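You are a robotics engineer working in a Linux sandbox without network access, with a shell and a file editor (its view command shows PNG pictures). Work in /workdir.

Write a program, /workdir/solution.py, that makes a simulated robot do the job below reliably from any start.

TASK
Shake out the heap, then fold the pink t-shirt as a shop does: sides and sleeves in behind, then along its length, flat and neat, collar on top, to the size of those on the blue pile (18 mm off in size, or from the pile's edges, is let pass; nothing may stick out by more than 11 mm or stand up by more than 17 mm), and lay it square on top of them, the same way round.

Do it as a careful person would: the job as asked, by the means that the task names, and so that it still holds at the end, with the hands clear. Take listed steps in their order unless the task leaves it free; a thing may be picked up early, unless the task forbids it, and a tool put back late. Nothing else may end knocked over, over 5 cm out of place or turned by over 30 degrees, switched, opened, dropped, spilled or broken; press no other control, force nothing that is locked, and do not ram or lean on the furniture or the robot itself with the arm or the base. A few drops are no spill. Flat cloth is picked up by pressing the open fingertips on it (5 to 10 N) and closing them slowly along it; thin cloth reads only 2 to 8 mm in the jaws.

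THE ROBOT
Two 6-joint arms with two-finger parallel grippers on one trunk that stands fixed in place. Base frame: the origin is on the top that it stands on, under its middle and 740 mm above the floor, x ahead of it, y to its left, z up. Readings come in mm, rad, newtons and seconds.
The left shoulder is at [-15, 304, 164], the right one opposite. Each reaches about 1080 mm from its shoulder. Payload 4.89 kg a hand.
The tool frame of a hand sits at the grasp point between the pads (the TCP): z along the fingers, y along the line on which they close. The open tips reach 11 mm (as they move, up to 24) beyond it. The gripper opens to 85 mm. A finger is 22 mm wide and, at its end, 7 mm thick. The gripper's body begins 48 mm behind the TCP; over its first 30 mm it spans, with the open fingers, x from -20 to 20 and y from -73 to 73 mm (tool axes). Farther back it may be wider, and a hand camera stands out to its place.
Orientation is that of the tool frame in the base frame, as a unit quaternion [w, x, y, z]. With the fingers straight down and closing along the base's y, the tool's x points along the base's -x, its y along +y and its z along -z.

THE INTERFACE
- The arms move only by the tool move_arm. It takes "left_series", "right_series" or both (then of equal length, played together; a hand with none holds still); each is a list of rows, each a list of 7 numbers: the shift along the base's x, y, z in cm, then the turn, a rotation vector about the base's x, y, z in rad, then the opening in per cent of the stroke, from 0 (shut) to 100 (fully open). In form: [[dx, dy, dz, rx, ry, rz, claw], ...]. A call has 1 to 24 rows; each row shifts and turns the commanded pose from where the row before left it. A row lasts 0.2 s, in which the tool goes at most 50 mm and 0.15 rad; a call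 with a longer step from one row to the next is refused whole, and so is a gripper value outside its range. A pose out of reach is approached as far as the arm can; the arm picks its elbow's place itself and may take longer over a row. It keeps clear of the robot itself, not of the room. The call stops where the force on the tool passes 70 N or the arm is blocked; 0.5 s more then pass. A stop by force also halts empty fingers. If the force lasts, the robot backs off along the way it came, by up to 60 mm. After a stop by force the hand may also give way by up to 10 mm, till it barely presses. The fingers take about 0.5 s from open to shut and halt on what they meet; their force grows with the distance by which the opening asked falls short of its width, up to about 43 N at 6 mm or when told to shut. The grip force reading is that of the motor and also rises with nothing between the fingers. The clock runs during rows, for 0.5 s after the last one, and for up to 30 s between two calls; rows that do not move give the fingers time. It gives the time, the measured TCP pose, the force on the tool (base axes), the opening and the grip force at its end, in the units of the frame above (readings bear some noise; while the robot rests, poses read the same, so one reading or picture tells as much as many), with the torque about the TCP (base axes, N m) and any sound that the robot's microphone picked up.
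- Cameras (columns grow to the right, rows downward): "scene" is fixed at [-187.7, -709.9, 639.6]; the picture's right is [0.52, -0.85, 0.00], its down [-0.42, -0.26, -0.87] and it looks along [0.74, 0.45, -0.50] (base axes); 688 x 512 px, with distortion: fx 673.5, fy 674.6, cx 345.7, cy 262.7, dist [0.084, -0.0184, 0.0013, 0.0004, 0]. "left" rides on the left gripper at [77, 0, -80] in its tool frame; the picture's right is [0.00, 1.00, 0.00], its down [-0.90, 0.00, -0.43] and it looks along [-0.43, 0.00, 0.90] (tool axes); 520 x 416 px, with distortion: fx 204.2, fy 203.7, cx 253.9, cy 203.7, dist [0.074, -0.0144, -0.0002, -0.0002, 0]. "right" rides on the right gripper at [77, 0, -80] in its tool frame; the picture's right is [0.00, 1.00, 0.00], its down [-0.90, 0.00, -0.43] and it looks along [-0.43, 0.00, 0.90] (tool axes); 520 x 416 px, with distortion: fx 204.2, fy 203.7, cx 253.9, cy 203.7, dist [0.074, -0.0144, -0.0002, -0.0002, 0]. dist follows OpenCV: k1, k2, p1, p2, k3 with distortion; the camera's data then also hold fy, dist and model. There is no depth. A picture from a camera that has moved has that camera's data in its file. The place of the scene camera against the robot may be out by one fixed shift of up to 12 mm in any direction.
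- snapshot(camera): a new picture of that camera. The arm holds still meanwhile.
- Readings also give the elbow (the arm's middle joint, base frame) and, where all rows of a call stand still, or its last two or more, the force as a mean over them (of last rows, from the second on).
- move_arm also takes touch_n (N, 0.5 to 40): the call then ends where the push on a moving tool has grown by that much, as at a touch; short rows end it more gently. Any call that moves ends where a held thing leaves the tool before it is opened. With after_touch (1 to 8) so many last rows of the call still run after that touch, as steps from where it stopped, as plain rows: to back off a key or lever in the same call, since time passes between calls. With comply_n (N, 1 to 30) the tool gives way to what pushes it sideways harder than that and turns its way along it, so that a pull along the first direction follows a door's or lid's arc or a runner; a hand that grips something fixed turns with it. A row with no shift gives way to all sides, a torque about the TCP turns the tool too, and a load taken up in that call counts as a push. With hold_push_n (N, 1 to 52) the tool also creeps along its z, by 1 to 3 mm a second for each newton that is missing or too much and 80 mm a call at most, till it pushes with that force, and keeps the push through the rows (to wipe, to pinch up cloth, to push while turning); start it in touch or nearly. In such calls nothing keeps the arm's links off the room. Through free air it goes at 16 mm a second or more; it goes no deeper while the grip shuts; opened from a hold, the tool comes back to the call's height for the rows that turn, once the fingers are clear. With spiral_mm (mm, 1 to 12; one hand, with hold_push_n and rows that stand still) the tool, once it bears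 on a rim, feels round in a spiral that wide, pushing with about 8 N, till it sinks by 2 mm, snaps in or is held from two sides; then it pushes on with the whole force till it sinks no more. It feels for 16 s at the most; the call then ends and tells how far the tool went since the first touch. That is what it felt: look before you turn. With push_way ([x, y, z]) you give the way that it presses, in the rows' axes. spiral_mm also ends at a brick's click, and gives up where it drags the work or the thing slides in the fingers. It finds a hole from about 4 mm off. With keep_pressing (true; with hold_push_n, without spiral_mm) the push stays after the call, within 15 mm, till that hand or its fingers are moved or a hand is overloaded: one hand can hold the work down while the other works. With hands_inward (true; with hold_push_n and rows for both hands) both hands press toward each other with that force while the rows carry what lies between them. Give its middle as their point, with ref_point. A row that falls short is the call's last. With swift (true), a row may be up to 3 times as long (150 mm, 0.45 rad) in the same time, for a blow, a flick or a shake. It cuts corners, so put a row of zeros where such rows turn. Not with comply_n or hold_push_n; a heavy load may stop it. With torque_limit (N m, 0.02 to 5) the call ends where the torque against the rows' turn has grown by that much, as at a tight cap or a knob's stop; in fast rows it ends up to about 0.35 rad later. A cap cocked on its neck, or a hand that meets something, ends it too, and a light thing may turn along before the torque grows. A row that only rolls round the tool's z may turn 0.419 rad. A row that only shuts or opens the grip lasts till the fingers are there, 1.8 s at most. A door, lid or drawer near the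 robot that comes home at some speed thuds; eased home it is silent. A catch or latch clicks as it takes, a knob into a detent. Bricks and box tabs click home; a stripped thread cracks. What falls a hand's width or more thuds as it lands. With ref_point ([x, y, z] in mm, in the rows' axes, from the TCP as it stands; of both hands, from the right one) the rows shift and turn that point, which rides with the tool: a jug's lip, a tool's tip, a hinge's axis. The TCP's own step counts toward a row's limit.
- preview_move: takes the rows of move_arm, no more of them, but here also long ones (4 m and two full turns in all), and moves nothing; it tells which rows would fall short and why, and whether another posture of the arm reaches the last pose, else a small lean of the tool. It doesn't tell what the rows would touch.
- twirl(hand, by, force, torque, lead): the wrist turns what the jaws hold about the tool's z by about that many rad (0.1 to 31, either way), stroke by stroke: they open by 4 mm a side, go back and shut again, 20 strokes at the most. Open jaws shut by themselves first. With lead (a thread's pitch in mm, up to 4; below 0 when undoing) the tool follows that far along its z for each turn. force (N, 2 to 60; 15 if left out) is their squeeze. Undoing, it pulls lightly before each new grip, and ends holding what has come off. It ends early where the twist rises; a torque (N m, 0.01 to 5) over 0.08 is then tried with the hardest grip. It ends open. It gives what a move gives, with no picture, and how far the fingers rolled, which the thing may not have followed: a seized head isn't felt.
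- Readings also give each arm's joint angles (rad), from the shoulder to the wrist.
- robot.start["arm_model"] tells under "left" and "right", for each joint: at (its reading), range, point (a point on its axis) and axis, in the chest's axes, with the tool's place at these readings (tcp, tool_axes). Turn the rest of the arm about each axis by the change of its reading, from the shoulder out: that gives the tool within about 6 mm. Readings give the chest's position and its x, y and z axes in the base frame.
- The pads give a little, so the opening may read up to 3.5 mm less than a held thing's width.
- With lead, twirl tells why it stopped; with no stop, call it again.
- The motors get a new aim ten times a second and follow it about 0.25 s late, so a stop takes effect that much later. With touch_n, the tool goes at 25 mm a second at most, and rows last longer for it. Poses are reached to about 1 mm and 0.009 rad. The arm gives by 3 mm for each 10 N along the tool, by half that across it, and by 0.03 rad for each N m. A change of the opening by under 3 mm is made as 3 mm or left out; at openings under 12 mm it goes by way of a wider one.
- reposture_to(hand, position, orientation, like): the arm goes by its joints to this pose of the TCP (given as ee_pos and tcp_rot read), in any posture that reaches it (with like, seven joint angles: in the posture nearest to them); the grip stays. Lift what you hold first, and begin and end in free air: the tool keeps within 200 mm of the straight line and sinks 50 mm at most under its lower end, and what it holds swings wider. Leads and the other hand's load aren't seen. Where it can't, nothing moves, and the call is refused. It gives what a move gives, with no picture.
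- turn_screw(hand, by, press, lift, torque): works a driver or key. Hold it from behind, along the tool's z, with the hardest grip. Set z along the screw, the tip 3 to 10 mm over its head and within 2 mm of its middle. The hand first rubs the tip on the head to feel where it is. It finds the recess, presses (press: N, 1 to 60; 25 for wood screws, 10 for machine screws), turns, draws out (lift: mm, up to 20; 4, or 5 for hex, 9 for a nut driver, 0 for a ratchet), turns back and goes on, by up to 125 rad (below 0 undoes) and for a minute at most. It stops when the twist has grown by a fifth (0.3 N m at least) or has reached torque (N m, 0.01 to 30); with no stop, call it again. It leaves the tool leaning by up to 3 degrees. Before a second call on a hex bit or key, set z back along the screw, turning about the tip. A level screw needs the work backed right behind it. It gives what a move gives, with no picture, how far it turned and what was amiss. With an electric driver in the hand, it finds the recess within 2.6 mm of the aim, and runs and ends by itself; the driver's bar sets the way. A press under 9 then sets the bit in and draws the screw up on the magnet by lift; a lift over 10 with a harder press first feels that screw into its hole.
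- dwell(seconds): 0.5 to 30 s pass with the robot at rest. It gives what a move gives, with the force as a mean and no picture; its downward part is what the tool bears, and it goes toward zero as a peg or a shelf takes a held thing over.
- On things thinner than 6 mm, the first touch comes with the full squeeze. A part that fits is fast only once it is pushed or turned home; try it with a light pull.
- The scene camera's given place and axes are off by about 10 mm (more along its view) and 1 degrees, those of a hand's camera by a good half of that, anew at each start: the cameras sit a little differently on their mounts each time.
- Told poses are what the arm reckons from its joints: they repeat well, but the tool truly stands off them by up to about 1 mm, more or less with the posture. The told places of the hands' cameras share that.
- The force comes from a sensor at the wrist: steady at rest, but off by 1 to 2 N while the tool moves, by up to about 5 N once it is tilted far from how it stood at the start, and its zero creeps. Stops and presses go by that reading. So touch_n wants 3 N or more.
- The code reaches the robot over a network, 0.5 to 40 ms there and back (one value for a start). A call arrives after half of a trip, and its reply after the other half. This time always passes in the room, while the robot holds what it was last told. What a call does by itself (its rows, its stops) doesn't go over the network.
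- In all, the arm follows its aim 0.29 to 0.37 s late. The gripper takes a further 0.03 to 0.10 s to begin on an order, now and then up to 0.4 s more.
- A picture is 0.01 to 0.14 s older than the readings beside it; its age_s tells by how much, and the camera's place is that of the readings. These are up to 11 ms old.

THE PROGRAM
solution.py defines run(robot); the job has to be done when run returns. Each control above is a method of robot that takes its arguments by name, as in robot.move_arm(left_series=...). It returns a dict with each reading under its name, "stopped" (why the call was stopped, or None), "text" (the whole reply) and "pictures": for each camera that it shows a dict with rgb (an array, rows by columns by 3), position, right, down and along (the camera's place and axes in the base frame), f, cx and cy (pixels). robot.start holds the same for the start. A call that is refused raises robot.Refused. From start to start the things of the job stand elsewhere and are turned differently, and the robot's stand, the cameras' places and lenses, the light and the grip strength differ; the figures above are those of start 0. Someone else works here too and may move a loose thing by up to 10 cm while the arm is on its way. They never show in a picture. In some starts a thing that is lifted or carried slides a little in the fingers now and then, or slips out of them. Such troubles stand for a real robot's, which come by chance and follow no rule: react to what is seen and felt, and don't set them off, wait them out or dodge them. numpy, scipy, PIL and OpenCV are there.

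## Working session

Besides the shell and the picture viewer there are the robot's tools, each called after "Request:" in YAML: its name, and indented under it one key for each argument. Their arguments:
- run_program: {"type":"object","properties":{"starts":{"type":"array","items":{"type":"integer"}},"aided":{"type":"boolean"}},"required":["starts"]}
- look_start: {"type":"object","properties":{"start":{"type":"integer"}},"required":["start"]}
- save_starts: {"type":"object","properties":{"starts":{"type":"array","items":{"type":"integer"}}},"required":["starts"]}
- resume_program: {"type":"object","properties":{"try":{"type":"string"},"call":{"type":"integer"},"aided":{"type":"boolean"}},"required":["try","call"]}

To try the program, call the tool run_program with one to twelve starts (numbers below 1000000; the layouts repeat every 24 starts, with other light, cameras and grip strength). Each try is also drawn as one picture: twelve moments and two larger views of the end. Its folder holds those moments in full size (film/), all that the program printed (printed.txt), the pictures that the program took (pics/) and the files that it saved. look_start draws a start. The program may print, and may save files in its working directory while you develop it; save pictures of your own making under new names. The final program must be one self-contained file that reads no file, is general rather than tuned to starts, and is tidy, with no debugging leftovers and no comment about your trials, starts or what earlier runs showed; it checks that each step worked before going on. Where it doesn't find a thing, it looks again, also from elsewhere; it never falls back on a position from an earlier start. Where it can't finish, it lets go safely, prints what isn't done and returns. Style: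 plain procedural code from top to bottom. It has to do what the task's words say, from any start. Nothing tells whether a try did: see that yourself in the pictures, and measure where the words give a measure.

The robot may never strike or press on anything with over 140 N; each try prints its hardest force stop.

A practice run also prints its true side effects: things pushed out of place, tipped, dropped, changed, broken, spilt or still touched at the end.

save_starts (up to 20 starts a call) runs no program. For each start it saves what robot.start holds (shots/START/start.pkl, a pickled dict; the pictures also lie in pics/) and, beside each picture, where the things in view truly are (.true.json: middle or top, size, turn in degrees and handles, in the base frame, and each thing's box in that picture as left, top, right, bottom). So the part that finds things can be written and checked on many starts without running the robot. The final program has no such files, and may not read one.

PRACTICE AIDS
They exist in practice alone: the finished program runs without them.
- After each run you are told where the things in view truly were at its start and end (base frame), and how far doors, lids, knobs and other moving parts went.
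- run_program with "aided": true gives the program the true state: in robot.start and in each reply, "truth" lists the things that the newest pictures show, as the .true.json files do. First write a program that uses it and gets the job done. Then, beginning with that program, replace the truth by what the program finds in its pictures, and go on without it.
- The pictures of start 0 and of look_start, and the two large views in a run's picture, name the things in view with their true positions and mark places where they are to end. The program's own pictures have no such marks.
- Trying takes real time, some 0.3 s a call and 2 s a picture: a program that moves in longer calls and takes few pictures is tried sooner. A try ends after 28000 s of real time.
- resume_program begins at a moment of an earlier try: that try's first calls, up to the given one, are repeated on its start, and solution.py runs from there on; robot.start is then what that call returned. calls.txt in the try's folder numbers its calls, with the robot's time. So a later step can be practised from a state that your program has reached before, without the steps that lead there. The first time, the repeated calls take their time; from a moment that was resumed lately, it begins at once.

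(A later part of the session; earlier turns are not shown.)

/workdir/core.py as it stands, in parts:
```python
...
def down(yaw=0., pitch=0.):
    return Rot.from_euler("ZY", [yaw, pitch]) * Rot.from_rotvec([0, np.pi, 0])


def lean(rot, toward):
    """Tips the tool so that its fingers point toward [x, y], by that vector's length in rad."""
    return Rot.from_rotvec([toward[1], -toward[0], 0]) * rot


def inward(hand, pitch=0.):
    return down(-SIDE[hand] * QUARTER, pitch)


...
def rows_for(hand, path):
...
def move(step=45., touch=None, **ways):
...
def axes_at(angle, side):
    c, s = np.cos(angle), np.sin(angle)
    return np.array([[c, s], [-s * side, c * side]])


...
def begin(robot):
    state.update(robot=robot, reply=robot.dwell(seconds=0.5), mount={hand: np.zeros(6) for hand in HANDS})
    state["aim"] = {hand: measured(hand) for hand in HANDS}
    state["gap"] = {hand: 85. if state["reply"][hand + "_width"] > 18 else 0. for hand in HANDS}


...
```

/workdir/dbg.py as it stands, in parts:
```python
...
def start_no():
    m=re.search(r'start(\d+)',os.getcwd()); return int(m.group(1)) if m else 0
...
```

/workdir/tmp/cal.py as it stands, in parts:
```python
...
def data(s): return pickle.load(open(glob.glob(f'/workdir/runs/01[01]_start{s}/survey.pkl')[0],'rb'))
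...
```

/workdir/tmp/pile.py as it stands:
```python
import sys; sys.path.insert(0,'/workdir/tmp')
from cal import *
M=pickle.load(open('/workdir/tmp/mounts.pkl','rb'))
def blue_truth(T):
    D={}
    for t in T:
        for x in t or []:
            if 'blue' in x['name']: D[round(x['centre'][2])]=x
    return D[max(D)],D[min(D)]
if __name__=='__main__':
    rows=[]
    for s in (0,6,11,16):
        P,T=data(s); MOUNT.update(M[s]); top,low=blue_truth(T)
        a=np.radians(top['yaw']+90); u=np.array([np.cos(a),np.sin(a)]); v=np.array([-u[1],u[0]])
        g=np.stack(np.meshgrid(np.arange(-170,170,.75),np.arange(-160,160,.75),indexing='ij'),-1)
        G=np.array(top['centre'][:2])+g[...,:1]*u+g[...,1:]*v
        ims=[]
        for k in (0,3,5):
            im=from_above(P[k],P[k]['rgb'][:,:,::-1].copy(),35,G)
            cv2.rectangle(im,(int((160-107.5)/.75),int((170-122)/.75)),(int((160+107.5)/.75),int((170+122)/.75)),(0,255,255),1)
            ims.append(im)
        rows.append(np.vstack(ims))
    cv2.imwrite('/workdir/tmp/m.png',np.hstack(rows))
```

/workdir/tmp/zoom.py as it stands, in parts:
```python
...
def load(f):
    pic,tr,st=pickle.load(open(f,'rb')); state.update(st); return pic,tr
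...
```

View /workdir/runs/015_start0/film.png

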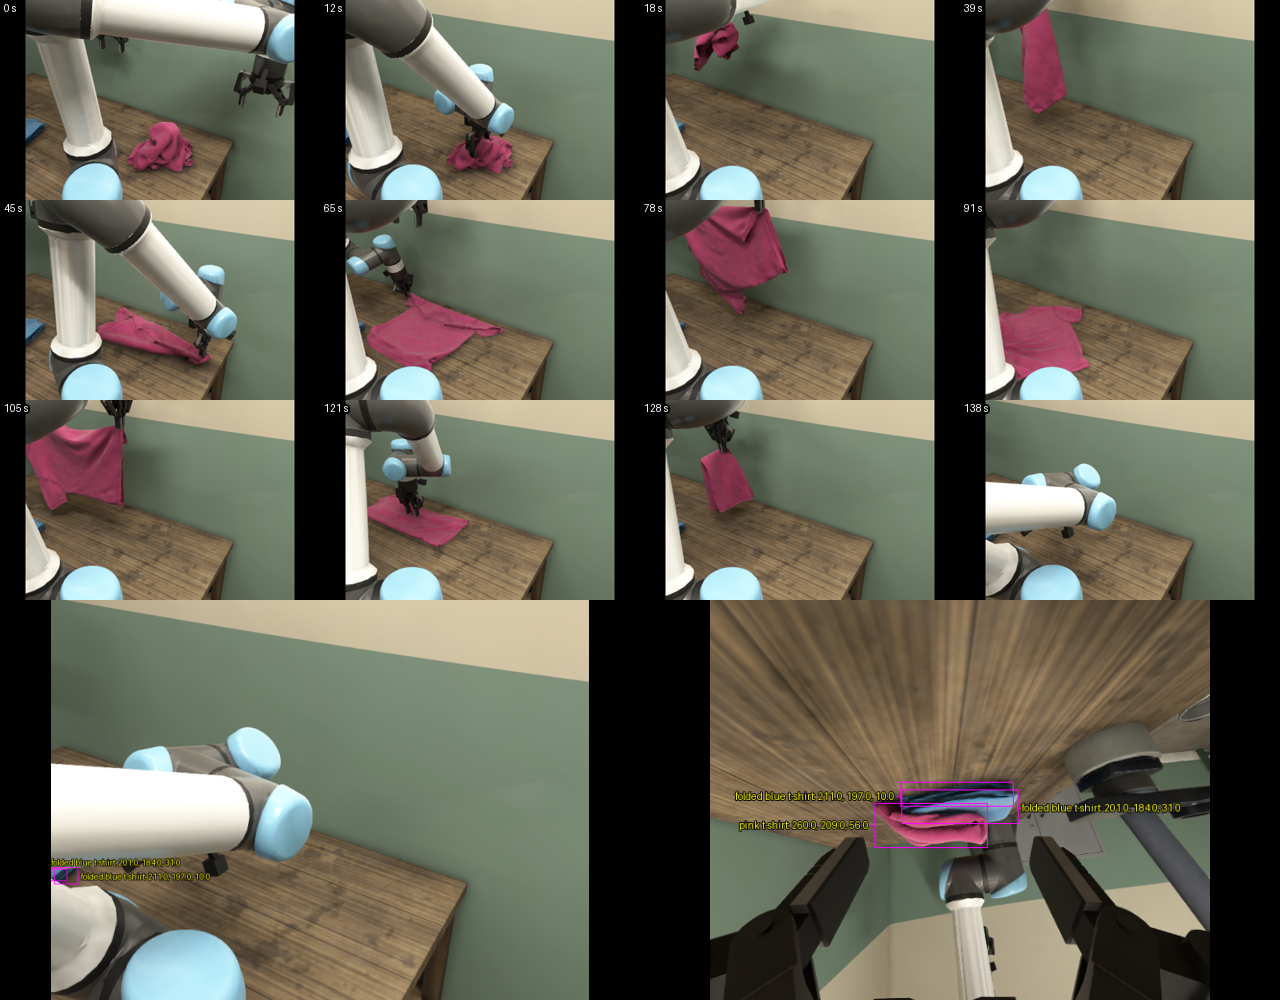

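```bash
cd /workdir; python - <<'EOF'
import pickle,cv2,numpy as np
R='runs/015_start0/'
a=pickle.load(open(R+'hang.pkl','rb'))['rgb'][:,:,::-1]
b=cv2.imread(R+'o24_side.png'); c=pickle.load(open(R+'p23.pkl','rb'))[0]['rgb'][:,:,::-1]; d=cv2.imread(R+'film/09_121s.png')
f=lambda i:cv2.resize(i,(900,680))
cv2.imwrite('tmp/m.png',np.vstack([np.hstack([f(a[:340,:450]),f(d[100:440,:450])]),np.hstack([f(b),f(c)])]))
EOF
```

```text
(no output)
```

View /workdir/tmp/m.png

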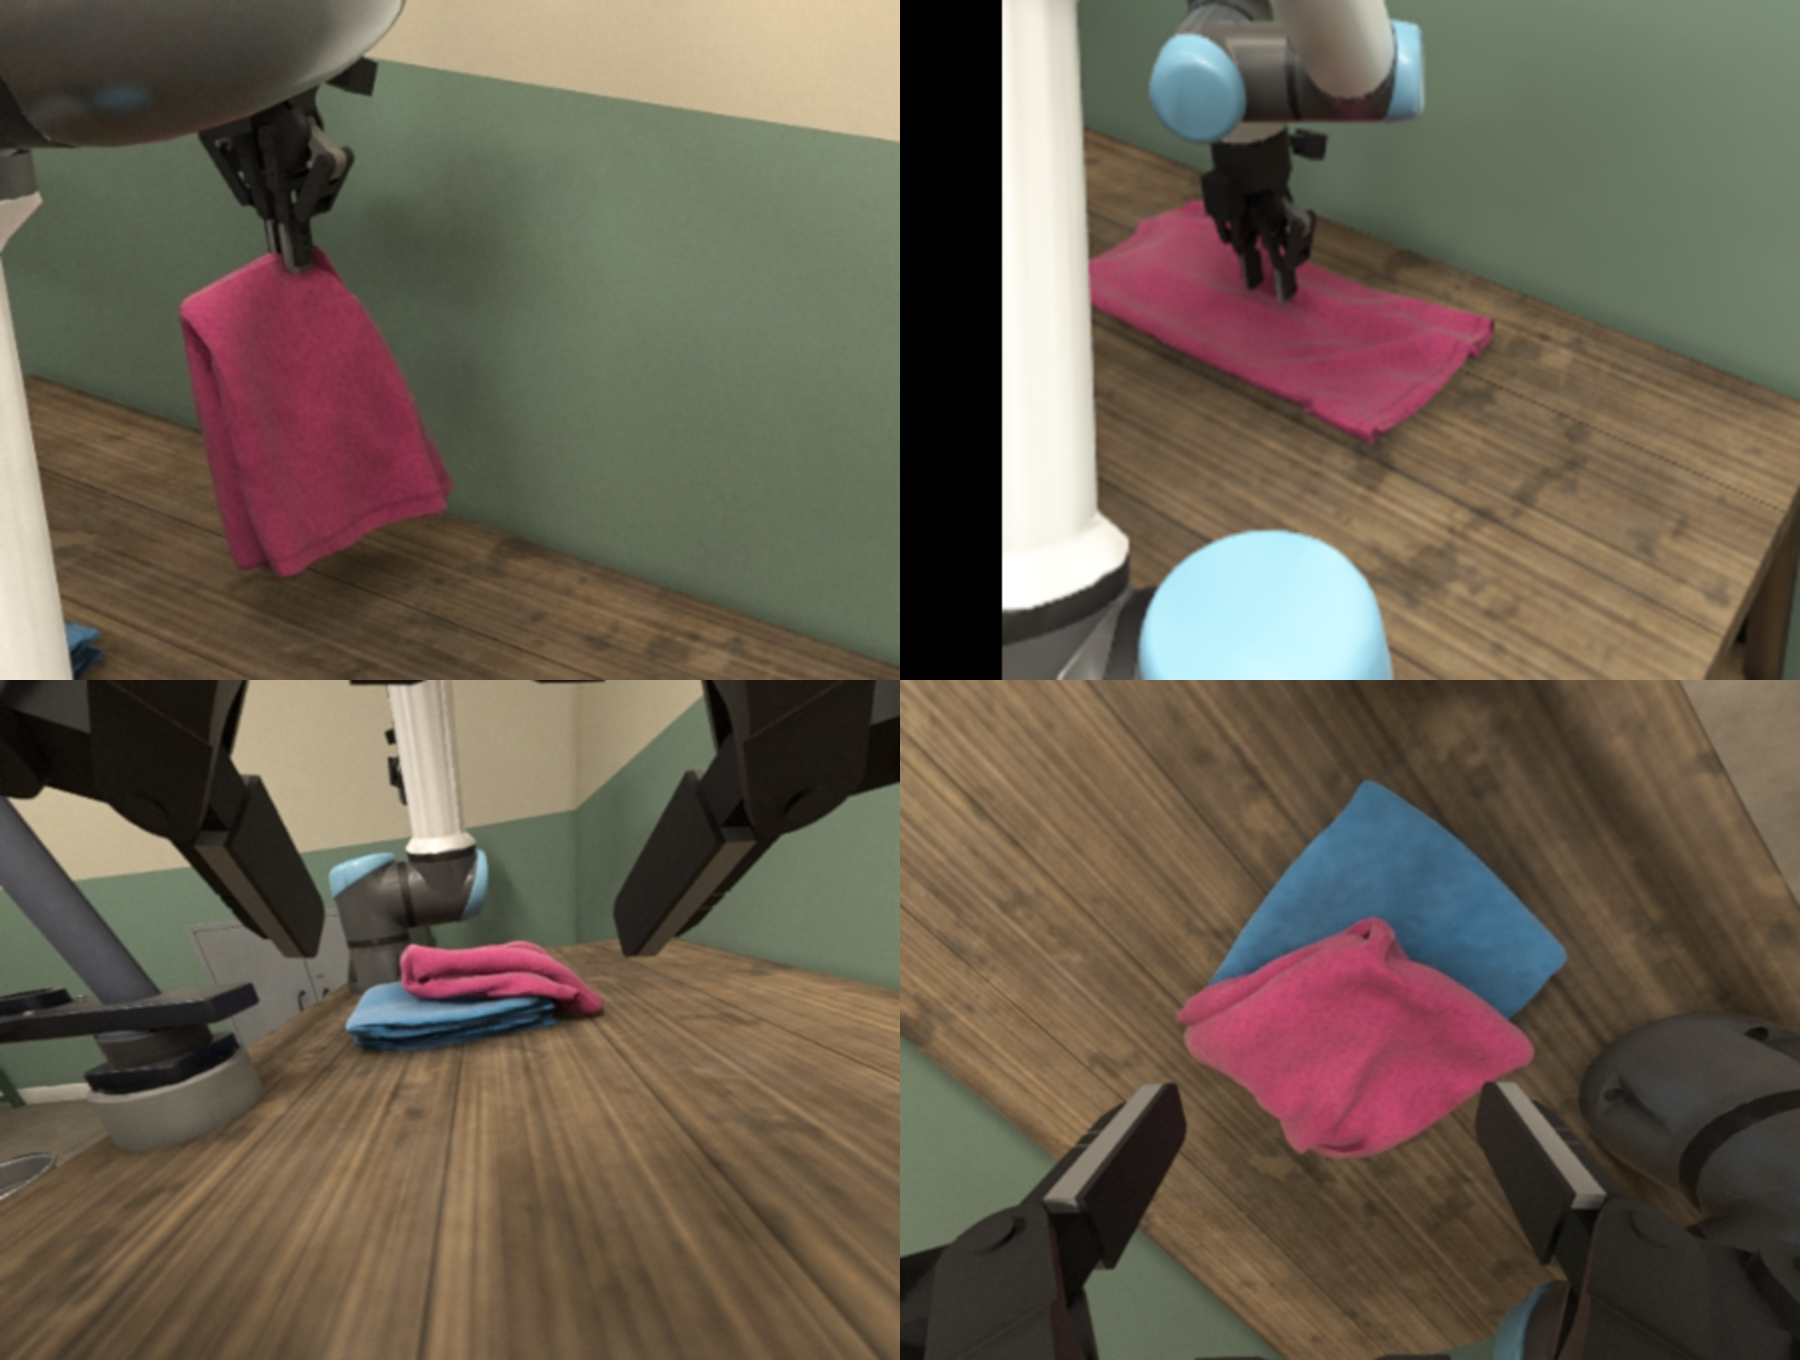

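```bash
cd /workdir; cat > solution.py <<'EOF'
import sys
sys.path.insert(0,'/workdir')
from steps import *
def preview(paths):
    series={h+'_series':rows_for(h,p)[0] for h,p in paths.items()}
    return state['robot'].preview_move(**series)['text']
def run(robot):
    begin(robot); n=start_no(); hand='right' if n<4 else 'left'
    if hand=='right': move(110,left=[to([400,560,400],down(),85),to([300,760,380],down(0.6)),to([220,920,330],down(1.2))],right=to([380,100,250],inward('right'),0))
    else: move(110,left=to([380,150,250],inward('left'),0),right=to([400,-450,330],inward('right')))
    leans=[(a,b) for a in (-0.6,-0.3,0,0.3,0.6,0.9) for b in ((-0.3,0,0.3,0.6) if hand=='right' else (-0.3,0,0.3,0.6))]
    leans=leans[n%4::4]
    out={}
    for l in leans:
        for y in ((70,100,130,160,190,220,250) if hand=='right' else (130,160,190,220,250,280,310)):
            r=lean(inward(hand),l)
            path=[(np.array([380.,y,200]),r,0),(np.array([360.,y,75]),r,0)]+[(np.array([x,y,75.]),r,0) for x in np.arange(340,-100,-20)]
            out[l,y]=preview({hand:path})
    pickle.dump(out,open('prev.pkl','wb'))
    print(list(out.values())[3])
EOF
```

```text
(no output)
```

Request:
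run_program:
  starts: [0,1,2,3,4,5,6,7]

```text
start 0: the program ran to its end; ended at 6 s after 44 calls; force stops 0; side effects: none; picture: runs/016_start0/film.png
truly, at the start (base frame, mm): pink t-shirt middle [429.0, -371.0, 35.0], its own corners (two of the hem, then the upper outer ends) [[349.0, -359.0, 2.0], [426.0, -348.0, 1.0], [435.0, -471.0, 1.0], [376.0, -292.0, 3.0]], the middle of its top edge [516.0, -432.0, 2.0], 17% lying open
truly, at the end (base frame, mm): pink t-shirt middle [429.0, -371.0, 35.0], its own corners (two of the hem, then the upper outer ends) [[349.0, -359.0, 2.0], [426.0, -348.0, 1.0], [435.0, -471.0, 1.0], [376.0, -292.0, 3.0]], the middle of its top edge [516.0, -432.0, 2.0], 17% lying open; folded blue t-shirt middle [201.0, 184.0, 31.0], turned -77.0 degrees; folded blue t-shirt middle [211.0, 197.0, 10.0], turned -80.0 degrees
every row is in reach

start 1: the program ran to its end; ended at 6 s after 44 calls; force stops 0; side effects: none; picture: runs/016_start1/film.png
truly, at the start (base frame, mm): pink t-shirt middle [393.0, -245.0, 35.0], its own corners (two of the hem, then the upper outer ends) [[313.0, -244.0, 2.0], [388.0, -223.0, 1.0], [414.0, -343.0, 1.0], [330.0, -175.0, 3.0]], the middle of its top edge [488.0, -294.0, 2.0], 17% lying open
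truly, at the end (base frame, mm): pink t-shirt middle [393.0, -245.0, 35.0], its own corners (two of the hem, then the upper outer ends) [[313.0, -244.0, 2.0], [388.0, -223.0, 1.0], [414.0, -343.0, 1.0], [330.0, -175.0, 3.0]], the middle of its top edge [488.0, -294.0, 2.0], 17% lying open; folded blue t-shirt middle [205.0, 218.0, 31.0], turned -105.0 degrees; folded blue t-shirt middle [215.0, 218.0, 10.0], turned -108.0 degrees
every row is in reach

start 2: the program ran to its end; ended at 6 s after 44 calls; force stops 0; side effects: none; picture: runs/016_start2/film.png
truly, at the start (base frame, mm): pink t-shirt middle [400.0, -235.0, 35.0], its own corners (two of the hem, then the upper outer ends) [[319.0, -240.0, 2.0], [392.0, -213.0, 1.0], [428.0, -331.0, 1.0], [331.0, -170.0, 3.0]], the middle of its top edge [498.0, -275.0, 2.0], 17% lying open; folded blue t-shirt middle [196.0, 188.0, 31.0], turned -110.0 degrees; folded blue t-shirt middle [206.0, 190.0, 10.0], turned -112.0 degrees
truly, at the end (base frame, mm): pink t-shirt middle [400.0, -235.0, 35.0], its own corners (two of the hem, then the upper outer ends) [[319.0, -240.0, 2.0], [392.0, -213.0, 1.0], [428.0, -331.0, 1.0], [331.0, -170.0, 3.0]], the middle of its top edge [498.0, -275.0, 2.0], 17% lying open; folded blue t-shirt middle [196.0, 188.0, 31.0], turned -110.0 degrees; folded blue t-shirt middle [206.0, 190.0, 10.0], turned -112.0 degrees
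every row is in reach

start 3: the program ran to its end; ended at 5 s after 44 calls; force stops 0; side effects: none; picture: runs/016_start3/film.png
truly, at the start (base frame, mm): pink t-shirt middle [364.0, -376.0, 35.0], its own corners (two of the hem, then the upper outer ends) [[287.0, -352.0, 2.0], [365.0, -353.0, 1.0], [355.0, -476.0, 1.0], [324.0, -290.0, 3.0]], the middle of its top edge [441.0, -450.0, 2.0], 17% lying open
truly, at the end (base frame, mm): pink t-shirt middle [364.0, -376.0, 35.0], its own corners (two of the hem, then the upper outer ends) [[287.0, -352.0, 2.0], [365.0, -353.0, 1.0], [355.0, -476.0, 1.0], [324.0, -290.0, 3.0]], the middle of its top edge [441.0, -450.0, 2.0], 17% lying open; folded blue t-shirt middle [122.0, 183.0, 31.0], turned -92.0 degrees; folded blue t-shirt middle [131.0, 185.0, 10.0], turned -94.0 degrees
right hand would fall short: row 21, 22, 23, 24 (row 21: the arm would meet the robot's body; short by 14.0 mm and 0.0 rad; another posture of the arm reaches the last pose)

start 4: the program ran to its end; ended at 4 s after 44 calls; force stops 0; side effects: none; picture: runs/016_start4/film.png
truly, at the start (base frame, mm): pink t-shirt middle [390.0, -349.0, 35.0], its own corners (two of the hem, then the upper outer ends) [[309.0, -352.0, 2.0], [383.0, -327.0, 1.0], [416.0, -445.0, 1.0], [323.0, -282.0, 3.0]], the middle of its top edge [487.0, -392.0, 2.0], 17% lying open; folded blue t-shirt middle [213.0, 202.0, 31.0], turned -77.0 degrees; folded blue t-shirt middle [224.0, 214.0, 10.0], turned -79.0 degrees
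truly, at the end (base frame, mm): pink t-shirt middle [390.0, -349.0, 35.0], its own corners (two of the hem, then the upper outer ends) [[309.0, -352.0, 2.0], [383.0, -327.0, 1.0], [416.0, -445.0, 1.0], [323.0, -282.0, 3.0]], the middle of its top edge [487.0, -392.0, 2.0], 17% lying open; folded blue t-shirt middle [213.0, 202.0, 31.0], turned -77.0 degrees; folded blue t-shirt middle [224.0, 214.0, 10.0], turned -79.0 degrees
left hand would fall short: row 13, 14, 15, 16, 17, 18, 19, 20, 21, 22, 23, 24 (row 13: the arm would meet the robot's body; short by 20.0 mm and 0.0 rad; no clear posture reaches the last pose from here)

start 5: the program ran to its end; ended at 4 s after 44 calls; force stops 0; side effects: none; picture: runs/016_start5/film.png
truly, at the start (base frame, mm): pink t-shirt middle [312.0, -327.0, 35.0], its own corners (two of the hem, then the upper outer ends) [[233.0, -312.0, 2.0], [311.0, -304.0, 1.0], [315.0, -427.0, 1.0], [262.0, -246.0, 3.0]], the middle of its top edge [397.0, -391.0, 2.0], 17% lying open
truly, at the end (base frame, mm): pink t-shirt middle [312.0, -327.0, 35.0], its own corners (two of the hem, then the upper outer ends) [[233.0, -312.0, 2.0], [311.0, -304.0, 1.0], [315.0, -427.0, 1.0], [262.0, -246.0, 3.0]], the middle of its top edge [397.0, -391.0, 2.0], 17% lying open; folded blue t-shirt middle [150.0, 204.0, 31.0], turned -87.0 degrees; folded blue t-shirt middle [160.0, 210.0, 10.0], turned -89.0 degrees
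left hand would fall short: row 16, 17, 18, 19, 20, 21, 22, 23, 24 (row 16: the arm would meet the robot's body; short by 16.0 mm and 0.0 rad; no clear posture reaches the last pose from here; it does with the tool turned by [0.436, 0.0, -0.297] rad about the base axes)

start 6: the program ran to its end; ended at 4 s after 44 calls; force stops 0; side effects: none; picture: runs/016_start6/film.png
truly, at the start (base frame, mm): pink t-shirt middle [405.0, -296.0, 35.0], its own corners (two of the hem, then the upper outer ends) [[330.0, -324.0, 2.0], [392.0, -277.0, 1.0], [460.0, -380.0, 1.0], [320.0, -254.0, 3.0]], the middle of its top edge [511.0, -307.0, 2.0], 17% lying open
truly, at the end (base frame, mm): pink t-shirt middle [405.0, -296.0, 35.0], its own corners (two of the hem, then the upper outer ends) [[330.0, -324.0, 2.0], [392.0, -277.0, 1.0], [460.0, -380.0, 1.0], [320.0, -254.0, 3.0]], the middle of its top edge [511.0, -307.0, 2.0], 17% lying open; folded blue t-shirt middle [219.0, 204.0, 31.0], turned -61.0 degrees; folded blue t-shirt middle [225.0, 212.0, 10.0], turned -63.0 degrees
left hand would fall short: row 22, 23, 24 (row 22: the arm would meet the robot's body; short by 22.0 mm and 0.0 rad; no clear posture reaches the last pose from here; it does with the tool turned by [0.175, 0.192, -0.052] rad about the base axes)

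start 7: the program ran to its end; ended at 4 s after 44 calls; force stops 0; side effects: none; picture: runs/016_start7/film.png
truly, at the start (base frame, mm): pink t-shirt middle [367.0, -318.0, 35.0], its own corners (two of the hem, then the upper outer ends) [[286.0, -323.0, 2.0], [360.0, -296.0, 1.0], [394.0, -414.0, 1.0], [298.0, -252.0, 3.0]], the middle of its top edge [465.0, -359.0, 2.0], 17% lying open; folded blue t-shirt middle [201.0, 205.0, 31.0], turned -101.0 degrees
truly, at the end (base frame, mm): pink t-shirt middle [367.0, -318.0, 35.0], its own corners (two of the hem, then the upper outer ends) [[286.0, -323.0, 2.0], [360.0, -296.0, 1.0], [394.0, -414.0, 1.0], [298.0, -252.0, 3.0]], the middle of its top edge [465.0, -359.0, 2.0], 17% lying open; folded blue t-shirt middle [201.0, 205.0, 31.0], turned -101.0 degrees; folded blue t-shirt middle [211.0, 201.0, 10.0], turned -104.0 degrees
every row is in reach
```

```bash
cd /workdir; cat > tmp/x.py <<'EOF'
import pickle,re,numpy as np,sys
sys.path.insert(0,'tmp')
for hand,S in (('right',range(4)),('left',range(4,8))):
    out={}
    for s in S: out.update(pickle.load(open(f'runs/016_start{s}/prev.pkl','rb')))
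    ys=sorted({k[1] for k in out}); print(hand,ys)
    for l in sorted({k[0] for k in out}):
        row=[]
        for y in ys:
            t=out[l,y]; m=re.search(r'short: row ([\d, ]+)\(row \d+: ([^;]*)',t)
            if not m: row.append('   ok   '); continue
            r=int(m.group(1).split(',')[0]); why={"the arm would meet the robot's body":'B',"the arm would meet the other arm":'O'}.get(m.group(2),m.group(2)[14:18])
            row.append(f"{360-(r-3)*20:4d}{why[:4]:4s}")
        print(f'{str(l):14s}',''.join(row))
import cal
from pile import blue_truth
for s in range(24):
    top,_=blue_truth(cal.data(s)[1]); a=np.radians(top['yaw']+90); u=np.array([np.cos(a),np.sin(a)]); v=np.array([-u[1],u[0]]); f=top['centre'][:2]-108*u
    print(s,round(np.degrees(a)),'L',np.round(f+65*v),'R',np.round(f-65*v))
EOF
python tmp/x.py
```

```text
right [70, 100, 130, 160, 190, 220, 250]
(-0.6, -0.3)    -40B      ok      ok      ok      ok      ok    400 end
(-0.6, 0)       -20B    -20B      ok      ok      ok      ok      ok   
(-0.6, 0.3)     -20B      0B    -20B      ok      ok      ok      ok   
(-0.6, 0.6)      20B     20B     20B      0B    -60B    -60B    -60B   
(-0.3, -0.3)    -20B      ok      ok      ok      ok      ok    220O   
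(-0.3, 0)         0B      0B    -40B    -40B      ok      ok      ok   
(-0.3, 0.3)       0B      0B      0B    -20B    -20B    -20B      ok   
(-0.3, 0.6)      40B     20B     20B      0B    -20B      0B      0B   
(0, -0.3)        20B    -20B      ok      ok      ok      ok    260O   
(0, 0)           20B     40B     40B     20B      ok      ok      ok   
(0, 0.3)         40B     40B     40B     40B     60B     40B      ok   
(0, 0.6)         60B     40B     40B     40B     60B     60B     60B   
(0.3, -0.3)     100B     60B      ok      ok      ok      ok    320O   
(0.3, 0)        100B    120B    120B    100B      ok      ok      ok   
(0.3, 0.3)      100B    100B    120B    120B    120B    120B    -60B   
(0.3, 0.6)       80B     80B    100B    100B    120B    140B    140B   
(0.6, -0.3)     180B    140B    -20B    -40B    -40B    -40B    380O   
(0.6, 0)        180B    180B    200B    180B      0B    -20B    -20B   
(0.6, 0.3)      180B    180B    180B    200B    200B    180B      0B   
(0.6, 0.6)      140B    160B    180B    180B    200B    220B    200B   
(0.9, -0.3)     260B    220B     40B     20B     20B     20B    380O   
(0.9, 0)        260B    260B    260B    240B     60B     40B     40B   
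(0.9, 0.3)      240B    240B    260B    280B    260B    220B     60B   
(0.9, 0.6)      200B    220B    260B    280B    280B    280B    240B   
left [130, 160, 190, 220, 250, 280, 310]
(-0.6, -0.3)     20B     60B    120B    160B    180B    200B    220B   
(-0.6, 0)         ok      ok     40B    100B    140B    160B    180B   
(-0.6, 0.3)       ok      ok      ok    -20B     80B    120B    140B   
(-0.6, 0.6)     -40B      ok      ok      ok      ok     60B    140B   
(-0.3, -0.3)     40B     80B    140B    200B    220B    240B    240B   
(-0.3, 0)         ok      ok     20B    120B    160B    200B    220B   
(-0.3, 0.3)       ok      ok      ok      ok     20B    140B    160B   
(-0.3, 0.6)       0B    -40B    -60B      ok      ok    -20B    140B   
(0, -0.3)       140B    180B    220B    240B    240B    260B    280B   
(0, 0)            ok      ok      ok     60B    180B    220B    240B   
(0, 0.3)        -20B      ok      ok      ok      ok    120B    160B   
(0, 0.6)         20B     20B      0B      ok      ok      ok    120B   
(0.3, -0.3)     260B    300B    320B    340B    360B    360B    380B   
(0.3, 0)          ok      ok    180B    260B    300B    340B    360B   
(0.3, 0.3)       60B      ok      ok      ok      ok    240B    300B   
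(0.3, 0.6)      100B    100B     80B      ok      ok      ok    120B   
(0.6, -0.3)     340B    380B    380B    380B    380B    380B    380B   
(0.6, 0)          ok      ok    320B    380B    380B    380B    380B   
(0.6, 0.3)      140B      ok      ok      ok    320B    360B    380B   
(0.6, 0.6)      180B    180B    160B      ok      ok      ok    340B   
(0.9, -0.3)     340B    380B    380B    400B    400B    400B    400B   
(0.9, 0)          ok    300B    360B    380B    380B    400B    400B   
(0.9, 0.3)        ok      ok      ok    320B    360B    380B    380B   
(0.9, 0.6)      240B    240B    200B      ok      ok    340B    360B   
0 13 L [ 81. 223.] R [110.  96.]
1 -15 L [118. 309.] R [ 84. 183.]
2 -20 L [117. 286.] R [ 72. 164.]
3 -2 L [ 16. 252.] R [ 12. 122.]
4 13 L [ 93. 241.] R [122. 114.]
5 3 L [ 39. 263.] R [ 46. 133.]
6 29 L [ 93. 208.] R [156.  95.]
7 -11 L [107. 289.] R [ 83. 162.]
8 0 L [ 58. 239.] R [ 58. 109.]
9 13 L [-22. 238.] R [  7. 111.]
10 11 L [ 49. 242.] R [ 73. 115.]
11 -20 L [106. 295.] R [ 61. 173.]
12 12 L [ 78. 211.] R [105.  84.]
13 13 L [ 58. 235.] R [ 87. 108.]
14 10 L [ 94. 124.] R [117.  -4.]
15 14 L [ 84. 228.] R [116. 102.]
16 9 L [-44. 251.] R [-24. 123.]
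17 21 L [ 35. 226.] R [ 81. 105.]
18 18 L [ 93. 183.] R [133.  60.]
19 -7 L [ 90. 268.] R [ 74. 139.]
20 10 L [ 66. 250.] R [ 89. 122.]
21 -6 L [ 49. 267.] R [ 36. 138.]
22 3 L [-15. 263.] R [ -8. 133.]
23 -5 L [ 14. 276.] R [  3. 147.]
```

```bash
cd /workdir; python - <<'EOF'
import sys,pickle; sys.path.insert(0,'tmp')
import cal,numpy as np
from pile import blue_truth
P={}
for s in range(24):
    top,_=blue_truth(cal.data(s)[1]); P[s]=(np.array(top['centre'][:2]),np.radians(top['yaw']+90))
pickle.dump(P,open('tmp/piles.pkl','wb'))
EOF
cat > solution.py <<'EOF'
import sys
sys.path.insert(0,'/workdir')
from steps import *
def preview(paths):
    series={h+'_series':rows_for(h,p)[0] for h,p in paths.items()}
    return state['robot'].preview_move(**series)['text']
def run(robot):
    begin(robot); n=start_no(); P=pickle.load(open('/workdir/tmp/piles.pkl','rb'))
    move(110,left=to([380,280,300],inward('left'),0),right=to([380,20,300],inward('right'),0))
    s=[0,1,2,3,6,9,11,14,16,21,22,23][n]; c,a=P[s]; u,v=axes_at(a,1); out={}
    for ll in [(x,y) for x in (-0.6,-0.3,0,0.3) for y in (-0.15,0,0.2,0.4,0.6)]:
        for rl in [(x,y) for x in (-0.6,-0.3,0,0.3) for y in (0,0.2,0.4,0.6,0.8)]:
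            if rl[1]<ll[1]-0.25: continue
            paths={}
            for h,l in zip(HANDS,(ll,rl)):
                r=lean(Rot.from_rotvec([0,0,a])*inward(h),l[0]*u+l[1]*v)
                paths[h]=[(np.array([*(c+(-108+d)*u+SIDE[h]*70*v),70+max(0,d-25)]),r,0) for d in np.arange(260,-1,-20)]
            out[ll,rl]=preview(paths)
    pickle.dump((s,out),open('prev.pkl','wb'))
EOF
```

```text
(no output)
```

Request:
run_program:
  starts: [0,1,2,3,4,5,6,7,8,9,10,11]

```text
start 0: the program ran to its end; ended at 16 s after 354 calls; force stops 0; side effects: none; picture: runs/017_start0/film.png
truly, at the start (base frame, mm): pink t-shirt middle [429.0, -371.0, 35.0], its own corners (two of the hem, then the upper outer ends) [[349.0, -359.0, 2.0], [426.0, -348.0, 1.0], [435.0, -471.0, 1.0], [376.0, -292.0, 3.0]], the middle of its top edge [516.0, -432.0, 2.0], 17% lying open
truly, at the end (base frame, mm): pink t-shirt middle [429.0, -371.0, 35.0], its own corners (two of the hem, then the upper outer ends) [[349.0, -359.0, 2.0], [426.0, -348.0, 1.0], [435.0, -471.0, 1.0], [376.0, -292.0, 3.0]], the middle of its top edge [516.0, -432.0, 2.0], 17% lying open; folded blue t-shirt middle [201.0, 184.0, 31.0], turned -77.0 degrees; folded blue t-shirt middle [211.0, 197.0, 10.0], turned -80.0 degrees

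start 1: the program ran to its end; ended at 12 s after 354 calls; force stops 0; side effects: none; picture: runs/017_start1/film.png
truly, at the start (base frame, mm): pink t-shirt middle [393.0, -245.0, 35.0], its own corners (two of the hem, then the upper outer ends) [[313.0, -244.0, 2.0], [388.0, -223.0, 1.0], [414.0, -343.0, 1.0], [330.0, -175.0, 3.0]], the middle of its top edge [488.0, -294.0, 2.0], 17% lying open
truly, at the end (base frame, mm): pink t-shirt middle [393.0, -245.0, 35.0], its own corners (two of the hem, then the upper outer ends) [[313.0, -244.0, 2.0], [388.0, -223.0, 1.0], [414.0, -343.0, 1.0], [330.0, -175.0, 3.0]], the middle of its top edge [488.0, -294.0, 2.0], 17% lying open; folded blue t-shirt middle [205.0, 218.0, 31.0], turned -105.0 degrees; folded blue t-shirt middle [215.0, 218.0, 10.0], turned -108.0 degrees

start 2: the program ran to its end; ended at 16 s after 354 calls; force stops 0; side effects: none; picture: runs/017_start2/film.png
truly, at the start (base frame, mm): pink t-shirt middle [400.0, -235.0, 35.0], its own corners (two of the hem, then the upper outer ends) [[319.0, -240.0, 2.0], [392.0, -213.0, 1.0], [428.0, -331.0, 1.0], [331.0, -170.0, 3.0]], the middle of its top edge [498.0, -275.0, 2.0], 17% lying open; folded blue t-shirt middle [196.0, 188.0, 31.0], turned -110.0 degrees; folded blue t-shirt middle [206.0, 190.0, 10.0], turned -112.0 degrees
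truly, at the end (base frame, mm): pink t-shirt middle [400.0, -235.0, 35.0], its own corners (two of the hem, then the upper outer ends) [[319.0, -240.0, 2.0], [392.0, -213.0, 1.0], [428.0, -331.0, 1.0], [331.0, -170.0, 3.0]], the middle of its top edge [498.0, -275.0, 2.0], 17% lying open; folded blue t-shirt middle [196.0, 188.0, 31.0], turned -110.0 degrees; folded blue t-shirt middle [206.0, 190.0, 10.0], turned -112.0 degrees

start 3: the program ran to its end; ended at 11 s after 354 calls; force stops 0; side effects: none; picture: runs/017_start3/film.png
truly, at the start (base frame, mm): pink t-shirt middle [364.0, -376.0, 35.0], its own corners (two of the hem, then the upper outer ends) [[287.0, -352.0, 2.0], [365.0, -353.0, 1.0], [355.0, -476.0, 1.0], [324.0, -290.0, 3.0]], the middle of its top edge [441.0, -450.0, 2.0], 17% lying open
truly, at the end (base frame, mm): pink t-shirt middle [364.0, -376.0, 35.0], its own corners (two of the hem, then the upper outer ends) [[287.0, -352.0, 2.0], [365.0, -353.0, 1.0], [355.0, -476.0, 1.0], [324.0, -290.0, 3.0]], the middle of its top edge [441.0, -450.0, 2.0], 17% lying open; folded blue t-shirt middle [122.0, 183.0, 31.0], turned -92.0 degrees; folded blue t-shirt middle [131.0, 185.0, 10.0], turned -94.0 degrees

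start 4: the program ran to its end; ended at 19 s after 354 calls; force stops 0; side effects: none; picture: runs/017_start4/film.png
truly, at the start (base frame, mm): pink t-shirt middle [390.0, -349.0, 35.0], its own corners (two of the hem, then the upper outer ends) [[309.0, -352.0, 2.0], [383.0, -327.0, 1.0], [416.0, -445.0, 1.0], [323.0, -282.0, 3.0]], the middle of its top edge [487.0, -392.0, 2.0], 17% lying open; folded blue t-shirt middle [213.0, 202.0, 31.0], turned -77.0 degrees; folded blue t-shirt middle [224.0, 214.0, 10.0], turned -79.0 degrees
truly, at the end (base frame, mm): pink t-shirt middle [390.0, -349.0, 35.0], its own corners (two of the hem, then the upper outer ends) [[309.0, -352.0, 2.0], [383.0, -327.0, 1.0], [416.0, -445.0, 1.0], [323.0, -282.0, 3.0]], the middle of its top edge [487.0, -392.0, 2.0], 17% lying open; folded blue t-shirt middle [213.0, 202.0, 31.0], turned -77.0 degrees; folded blue t-shirt middle [224.0, 214.0, 10.0], turned -79.0 degrees

start 5: the program ran to its end; ended at 18 s after 354 calls; force stops 0; side effects: none; picture: runs/017_start5/film.png
truly, at the start (base frame, mm): pink t-shirt middle [312.0, -327.0, 35.0], its own corners (two of the hem, then the upper outer ends) [[233.0, -312.0, 2.0], [311.0, -304.0, 1.0], [315.0, -427.0, 1.0], [262.0, -246.0, 3.0]], the middle of its top edge [397.0, -391.0, 2.0], 17% lying open
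truly, at the end (base frame, mm): pink t-shirt middle [312.0, -327.0, 35.0], its own corners (two of the hem, then the upper outer ends) [[233.0, -312.0, 2.0], [311.0, -304.0, 1.0], [315.0, -427.0, 1.0], [262.0, -246.0, 3.0]], the middle of its top edge [397.0, -391.0, 2.0], 17% lying open; folded blue t-shirt middle [150.0, 204.0, 31.0], turned -87.0 degrees; folded blue t-shirt middle [160.0, 210.0, 10.0], turned -89.0 degrees

start 6: the program ran to its end; ended at 15 s after 354 calls; force stops 0; side effects: none; picture: runs/017_start6/film.png
truly, at the start (base frame, mm): pink t-shirt middle [405.0, -296.0, 35.0], its own corners (two of the hem, then the upper outer ends) [[330.0, -324.0, 2.0], [392.0, -277.0, 1.0], [460.0, -380.0, 1.0], [320.0, -254.0, 3.0]], the middle of its top edge [511.0, -307.0, 2.0], 17% lying open
truly, at the end (base frame, mm): pink t-shirt middle [405.0, -296.0, 35.0], its own corners (two of the hem, then the upper outer ends) [[330.0, -324.0, 2.0], [392.0, -277.0, 1.0], [460.0, -380.0, 1.0], [320.0, -254.0, 3.0]], the middle of its top edge [511.0, -307.0, 2.0], 17% lying open; folded blue t-shirt middle [219.0, 204.0, 31.0], turned -61.0 degrees; folded blue t-shirt middle [225.0, 212.0, 10.0], turned -63.0 degrees

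start 7: the program ran to its end; ended at 9 s after 354 calls; force stops 0; side effects: none; picture: runs/017_start7/film.png
truly, at the start (base frame, mm): pink t-shirt middle [367.0, -318.0, 35.0], its own corners (two of the hem, then the upper outer ends) [[286.0, -323.0, 2.0], [360.0, -296.0, 1.0], [394.0, -414.0, 1.0], [298.0, -252.0, 3.0]], the middle of its top edge [465.0, -359.0, 2.0], 17% lying open; folded blue t-shirt middle [201.0, 205.0, 31.0], turned -101.0 degrees
truly, at the end (base frame, mm): pink t-shirt middle [367.0, -318.0, 35.0], its own corners (two of the hem, then the upper outer ends) [[286.0, -323.0, 2.0], [360.0, -296.0, 1.0], [394.0, -414.0, 1.0], [298.0, -252.0, 3.0]], the middle of its top edge [465.0, -359.0, 2.0], 17% lying open; folded blue t-shirt middle [201.0, 205.0, 31.0], turned -101.0 degrees; folded blue t-shirt middle [211.0, 201.0, 10.0], turned -104.0 degrees

start 8: the program ran to its end; ended at 7 s after 354 calls; force stops 0; side effects: none; picture: runs/017_start8/film.png
truly, at the start (base frame, mm): pink t-shirt middle [400.0, -286.0, 35.0], its own corners (two of the hem, then the upper outer ends) [[320.0, -298.0, 2.0], [391.0, -265.0, 1.0], [436.0, -380.0, 1.0], [326.0, -227.0, 3.0]], the middle of its top edge [501.0, -319.0, 2.0], 17% lying open; folded blue t-shirt middle [166.0, 174.0, 31.0], turned -90.0 degrees; folded blue t-shirt middle [175.0, 177.0, 10.0], turned -93.0 degrees
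truly, at the end (base frame, mm): pink t-shirt middle [400.0, -286.0, 35.0], its own corners (two of the hem, then the upper outer ends) [[320.0, -298.0, 2.0], [391.0, -265.0, 1.0], [436.0, -380.0, 1.0], [326.0, -227.0, 3.0]], the middle of its top edge [501.0, -319.0, 2.0], 17% lying open; folded blue t-shirt middle [166.0, 174.0, 31.0], turned -90.0 degrees; folded blue t-shirt middle [175.0, 177.0, 10.0], turned -93.0 degrees

start 9: the program ran to its end; ended at 11 s after 354 calls; force stops 0; side effects: none; picture: runs/017_start9/film.png
truly, at the start (base frame, mm): pink t-shirt middle [299.0, -353.0, 35.0], its own corners (two of the hem, then the upper outer ends) [[220.0, -335.0, 2.0], [298.0, -330.0, 1.0], [297.0, -453.0, 1.0], [252.0, -271.0, 3.0]], the middle of its top edge [380.0, -421.0, 2.0], 18% lying open
truly, at the end (base frame, mm): pink t-shirt middle [299.0, -353.0, 35.0], its own corners (two of the hem, then the upper outer ends) [[220.0, -335.0, 2.0], [298.0, -330.0, 1.0], [297.0, -453.0, 1.0], [252.0, -271.0, 3.0]], the middle of its top edge [380.0, -421.0, 2.0], 18% lying open; folded blue t-shirt middle [98.0, 199.0, 31.0], turned -77.0 degrees; folded blue t-shirt middle [108.0, 211.0, 10.0], turned -80.0 degrees

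start 10: the program ran to its end; ended at 11 s after 354 calls; force stops 0; side effects: none; picture: runs/017_start10/film.png
truly, at the start (base frame, mm): pink t-shirt middle [402.0, -379.0, 35.0], its own corners (two of the hem, then the upper outer ends) [[322.0, -371.0, 2.0], [399.0, -356.0, 1.0], [414.0, -478.0, 1.0], [345.0, -303.0, 3.0]], the middle of its top edge [492.0, -435.0, 2.0], 17% lying open; folded blue t-shirt middle [167.0, 199.0, 31.0], turned -79.0 degrees
truly, at the end (base frame, mm): pink t-shirt middle [402.0, -379.0, 35.0], its own corners (two of the hem, then the upper outer ends) [[322.0, -371.0, 2.0], [399.0, -356.0, 1.0], [414.0, -478.0, 1.0], [345.0, -303.0, 3.0]], the middle of its top edge [492.0, -435.0, 2.0], 17% lying open; folded blue t-shirt middle [167.0, 199.0, 31.0], turned -79.0 degrees; folded blue t-shirt middle [178.0, 211.0, 10.0], turned -82.0 degrees

start 11: the program ran to its end; ended at 12 s after 354 calls; force stops 0; side effects: none; picture: runs/017_start11/film.png
truly, at the start (base frame, mm): pink t-shirt middle [415.0, -355.0, 35.0], its own corners (two of the hem, then the upper outer ends) [[340.0, -383.0, 2.0], [402.0, -336.0, 1.0], [470.0, -439.0, 1.0], [330.0, -312.0, 3.0]], the middle of its top edge [521.0, -366.0, 2.0], 18% lying open
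truly, at the end (base frame, mm): pink t-shirt middle [415.0, -355.0, 35.0], its own corners (two of the hem, then the upper outer ends) [[340.0, -383.0, 2.0], [402.0, -336.0, 1.0], [470.0, -439.0, 1.0], [330.0, -312.0, 3.0]], the middle of its top edge [521.0, -366.0, 2.0], 18% lying open; folded blue t-shirt middle [185.0, 197.0, 31.0], turned -110.0 degrees; folded blue t-shirt middle [195.0, 199.0, 10.0], turned -113.0 degrees
```

```bash
cd /workdir; cat > tmp/x.py <<'EOF'
import pickle,re,numpy as np,sys
R={}
for n in range(12):
    s,out=pickle.load(open(f'runs/017_start{n}/prev.pkl','rb'))
    for k,t in out.items():
        m=re.findall(r'(left|right) hand would fall short: row ([\d, ]+)\(row \d+: ([^;]*)',t)
        if not m: d=0; why=' '
        else:
            h,rows,why=min(m,key=lambda x:int(x[1].split(',')[0])); r=int(rows.split(',')[0]); d=300-20*r
            why=h[0]+('B' if 'body' in why else 'O' if 'other' in why else '?')
        R.setdefault(k,{})[s]=(d,why)
S=list(next(iter(R.values())))
print(' '*28,''.join(f'{s:6d}' for s in S))
for k in sorted(R,key=lambda k:np.mean([v[0] for v in R[k].values()]))[:30]:
    print(f'{str(k):28s}',''.join(f'{R[k][s][0]:4d}{R[k][s][1]:2s}' for s in S))
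print('best',[min(R[k][s][0] for k in R) for s in S])
for k in R:
    if k[0][0]==0 and k[1][0]==0: print(f'{str(k):28s}',''.join(f'{R[k][s][0]:4d}{R[k][s][1]:2s}' for s in S))
EOF
python tmp/x.py
```

```text
                                  0     1     2     3     6     9    11    14    16    21    22    23
((0, 0.6), (-0.6, 0.4))         0     0     0     0     0     0     0     0     0     0     0     0  
((0.3, 0.6), (-0.6, 0.4))       0    40lB   0     0     0     0     0     0     0     0     0     0  
((0, 0.6), (-0.3, 0.4))         0     0     0     0     0     0     0     0    20rB   0    20rB  20rB
((0, 0.6), (-0.6, 0.6))         0     0     0    20rB   0     0     0     0    20rB   0    20rB  20rB
((0.3, 0.6), (-0.3, 0.4))       0    40lB   0     0     0     0     0     0    20rB   0    20rB  20rB
((0, 0.4), (-0.6, 0.2))         0    20lB   0     0     0     0     0     0    60lB   0    40lB   0  
((0, 0.4), (-0.6, 0.4))         0    20lB   0     0     0     0     0     0    60lB   0    40lB   0  
((0, 0.4), (-0.3, 0.2))         0    20lB   0     0     0     0     0     0    60lB   0    40lB   0  
((0.3, 0.6), (-0.6, 0.6))       0    40lB   0    20rB   0     0     0     0    20rB   0    20rB  20rB
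((-0.3, 0.6), (-0.6, 0.4))      0    20lB   0     0     0     0     0     0   120lB   0     0     0  
((0, 0.4), (-0.3, 0.4))         0    20lB   0     0     0     0     0     0    60lB   0    40lB  20rB
((0, 0.6), (-0.6, 0.8))         0     0     0    20rB   0     0     0     0    40rB   0    40rB  40rB
((0, 0.4), (-0.6, 0.6))         0    20lB   0    20rB   0     0     0     0    60lB   0    40lB  20rB
((0, 0.6), (-0.3, 0.6))         0     0     0    20rB   0     0     0     0    40rB  20rB  40rB  40rB
((0, 0.4), (-0.6, 0.8))         0    20lB   0    20rB   0     0     0     0    60lB   0    40lB  40rB
((0, 0.6), (-0.3, 0.8))         0     0     0    40rB   0     0     0     0    40rB  20rB  40rB  40rB
((0.3, 0.6), (-0.6, 0.8))       0    40lB   0    20rB   0     0     0     0    40rB   0    40rB  40rB
((-0.3, 0.6), (-0.6, 0.6))      0    20lB   0    20rB   0     0     0     0   120lB   0    20rB  20rB
((0, 0.4), (-0.3, 0.6))         0    20lB   0    20rB   0     0     0     0    60lB  20rB  40lB  40rB
((0.3, 0.4), (-0.6, 0.2))       0    80lB  60lB   0     0     0    60lB   0     0     0     0     0  
((0.3, 0.4), (-0.6, 0.4))       0    80lB  60lB   0     0     0    60lB   0     0     0     0     0  
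((0.3, 0.4), (-0.3, 0.2))       0    80lB  60lB   0     0     0    60lB   0     0     0     0     0  
((0.3, 0.6), (-0.3, 0.6))       0    40lB   0    20rB   0     0     0     0    40rB  20rB  40rB  40rB
((0, 0.4), (-0.3, 0.8))         0    20lB   0    40rB   0     0     0     0    60lB  20rB  40lB  40rB
((0, 0.4), (0, 0.2))            0    20lB   0    20rB   0    20rB   0     0    60lB  20rB  40lB  40rB
((0, 0.4), (0, 0.4))            0    20lB   0    20rB   0     0    20rB   0    60lB  20rB  40lB  40rB
((0.3, 0.6), (-0.3, 0.8))       0    40lB   0    40rB   0     0     0     0    40rB  20rB  40rB  40rB
((0.3, 0.6), (0, 0.4))          0    40lB   0    20rB   0     0    20rB   0    40rB  20rB  40rB  40rB
((-0.3, 0.6), (-0.6, 0.8))      0    20lB   0    20rB   0     0     0     0   120lB   0    40rB  40rB
((-0.3, 0.6), (-0.3, 0.6))      0    20lB   0    20rB   0     0     0     0   120lB  20rB  40rB  40rB
best [0, 0, 0, 0, 0, 0, 0, 0, 0, 0, 0, 0]
((0, -0.15), (0, 0))          120lB 120lB 100lB 160lB 140lB 220lB 100lB   0   220lB 140lB 200lB 160lB
((0, -0.15), (0, 0.2))        120lB 120lB 100lB 160lB 140lB 220lB 100lB   0   220lB 140lB 200lB 160lB
((0, -0.15), (0, 0.4))        120lB 120lB 100lB 160lB 140lB 220lB 100lB   0   220lB 140lB 200lB 160lB
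((0, -0.15), (0, 0.6))        120lB 120lB 100lB 160lB 140lB 220lB 100lB   0   220lB 140lB 200lB 160lB
((0, -0.15), (0, 0.8))        120lB 120lB 100lB 160lB 140lB 220lB 100lB  40rB 220lB 140lB 200lB 160lB
((0, 0), (0, 0))               80lB 100lB  80lB 120lB  60lB 180lB 100lB   0   200lB 120lB 160lB 140lB
((0, 0), (0, 0.2))             80lB 100lB  80lB 120lB  60lB 180lB 100lB   0   200lB 120lB 160lB 140lB
((0, 0), (0, 0.4))             80lB 100lB  80lB 120lB  60lB 180lB 100lB   0   200lB 120lB 160lB 140lB
((0, 0), (0, 0.6))             80lB 100lB  80lB 120lB  60lB 180lB 100lB   0   200lB 120lB 160lB 140lB
((0, 0), (0, 0.8))             80lB 100lB  80lB 120lB  60lB 180lB 100lB  40rB 200lB 120lB 160lB 140lB
((0, 0.2), (0, 0))              0    60lB  40lB  20lB   0   120lB  60lB   0   140lB  80lB 120lB 100lB
((0, 0.2), (0, 0.2))            0    60lB  40lB  20lB   0   120lB  60lB   0   140lB  80lB 120lB 100lB
((0, 0.2), (0, 0.4))            0    60lB  40lB  20lB   0   120lB  60lB   0   140lB  80lB 120lB 100lB
((0, 0.2), (0, 0.6))            0    60lB  40lB  40rB   0   120lB  60lB   0   140lB  80lB 120lB 100lB
((0, 0.2), (0, 0.8))            0    60lB  40lB  40rB   0   120lB  60lB  40rB 140lB  80lB 120lB 100lB
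((0, 0.4), (0, 0.2))            0    20lB   0    20rB   0    20rB   0     0    60lB  20rB  40lB  40rB
((0, 0.4), (0, 0.4))            0    20lB   0    20rB   0     0    20rB   0    60lB  20rB  40lB  40rB
((0, 0.4), (0, 0.6))            0    20lB  20rB  40rB   0    20rB  40rB   0    60lB  20rB  40lB  40rB
((0, 0.4), (0, 0.8))            0    20lB  20rB  40rB   0    20rB  40rB  40rB  60lB  40rB  60rB  60rB
((0, 0.6), (0, 0.4))          260lO 260lO 260lO 260lO 260lO 280lO 260lO 260lO 280lO 260lO 280lO 260lO
((0, 0.6), (0, 0.6))            0     0    20rB  40rB   0    20rB  40rB   0    40rB  20rB  40rB  40rB
((0, 0.6), (0, 0.8))            0     0    20rB  40rB   0    20rB  40rB  40rB  60rB  40rB  60rB  60rB
```

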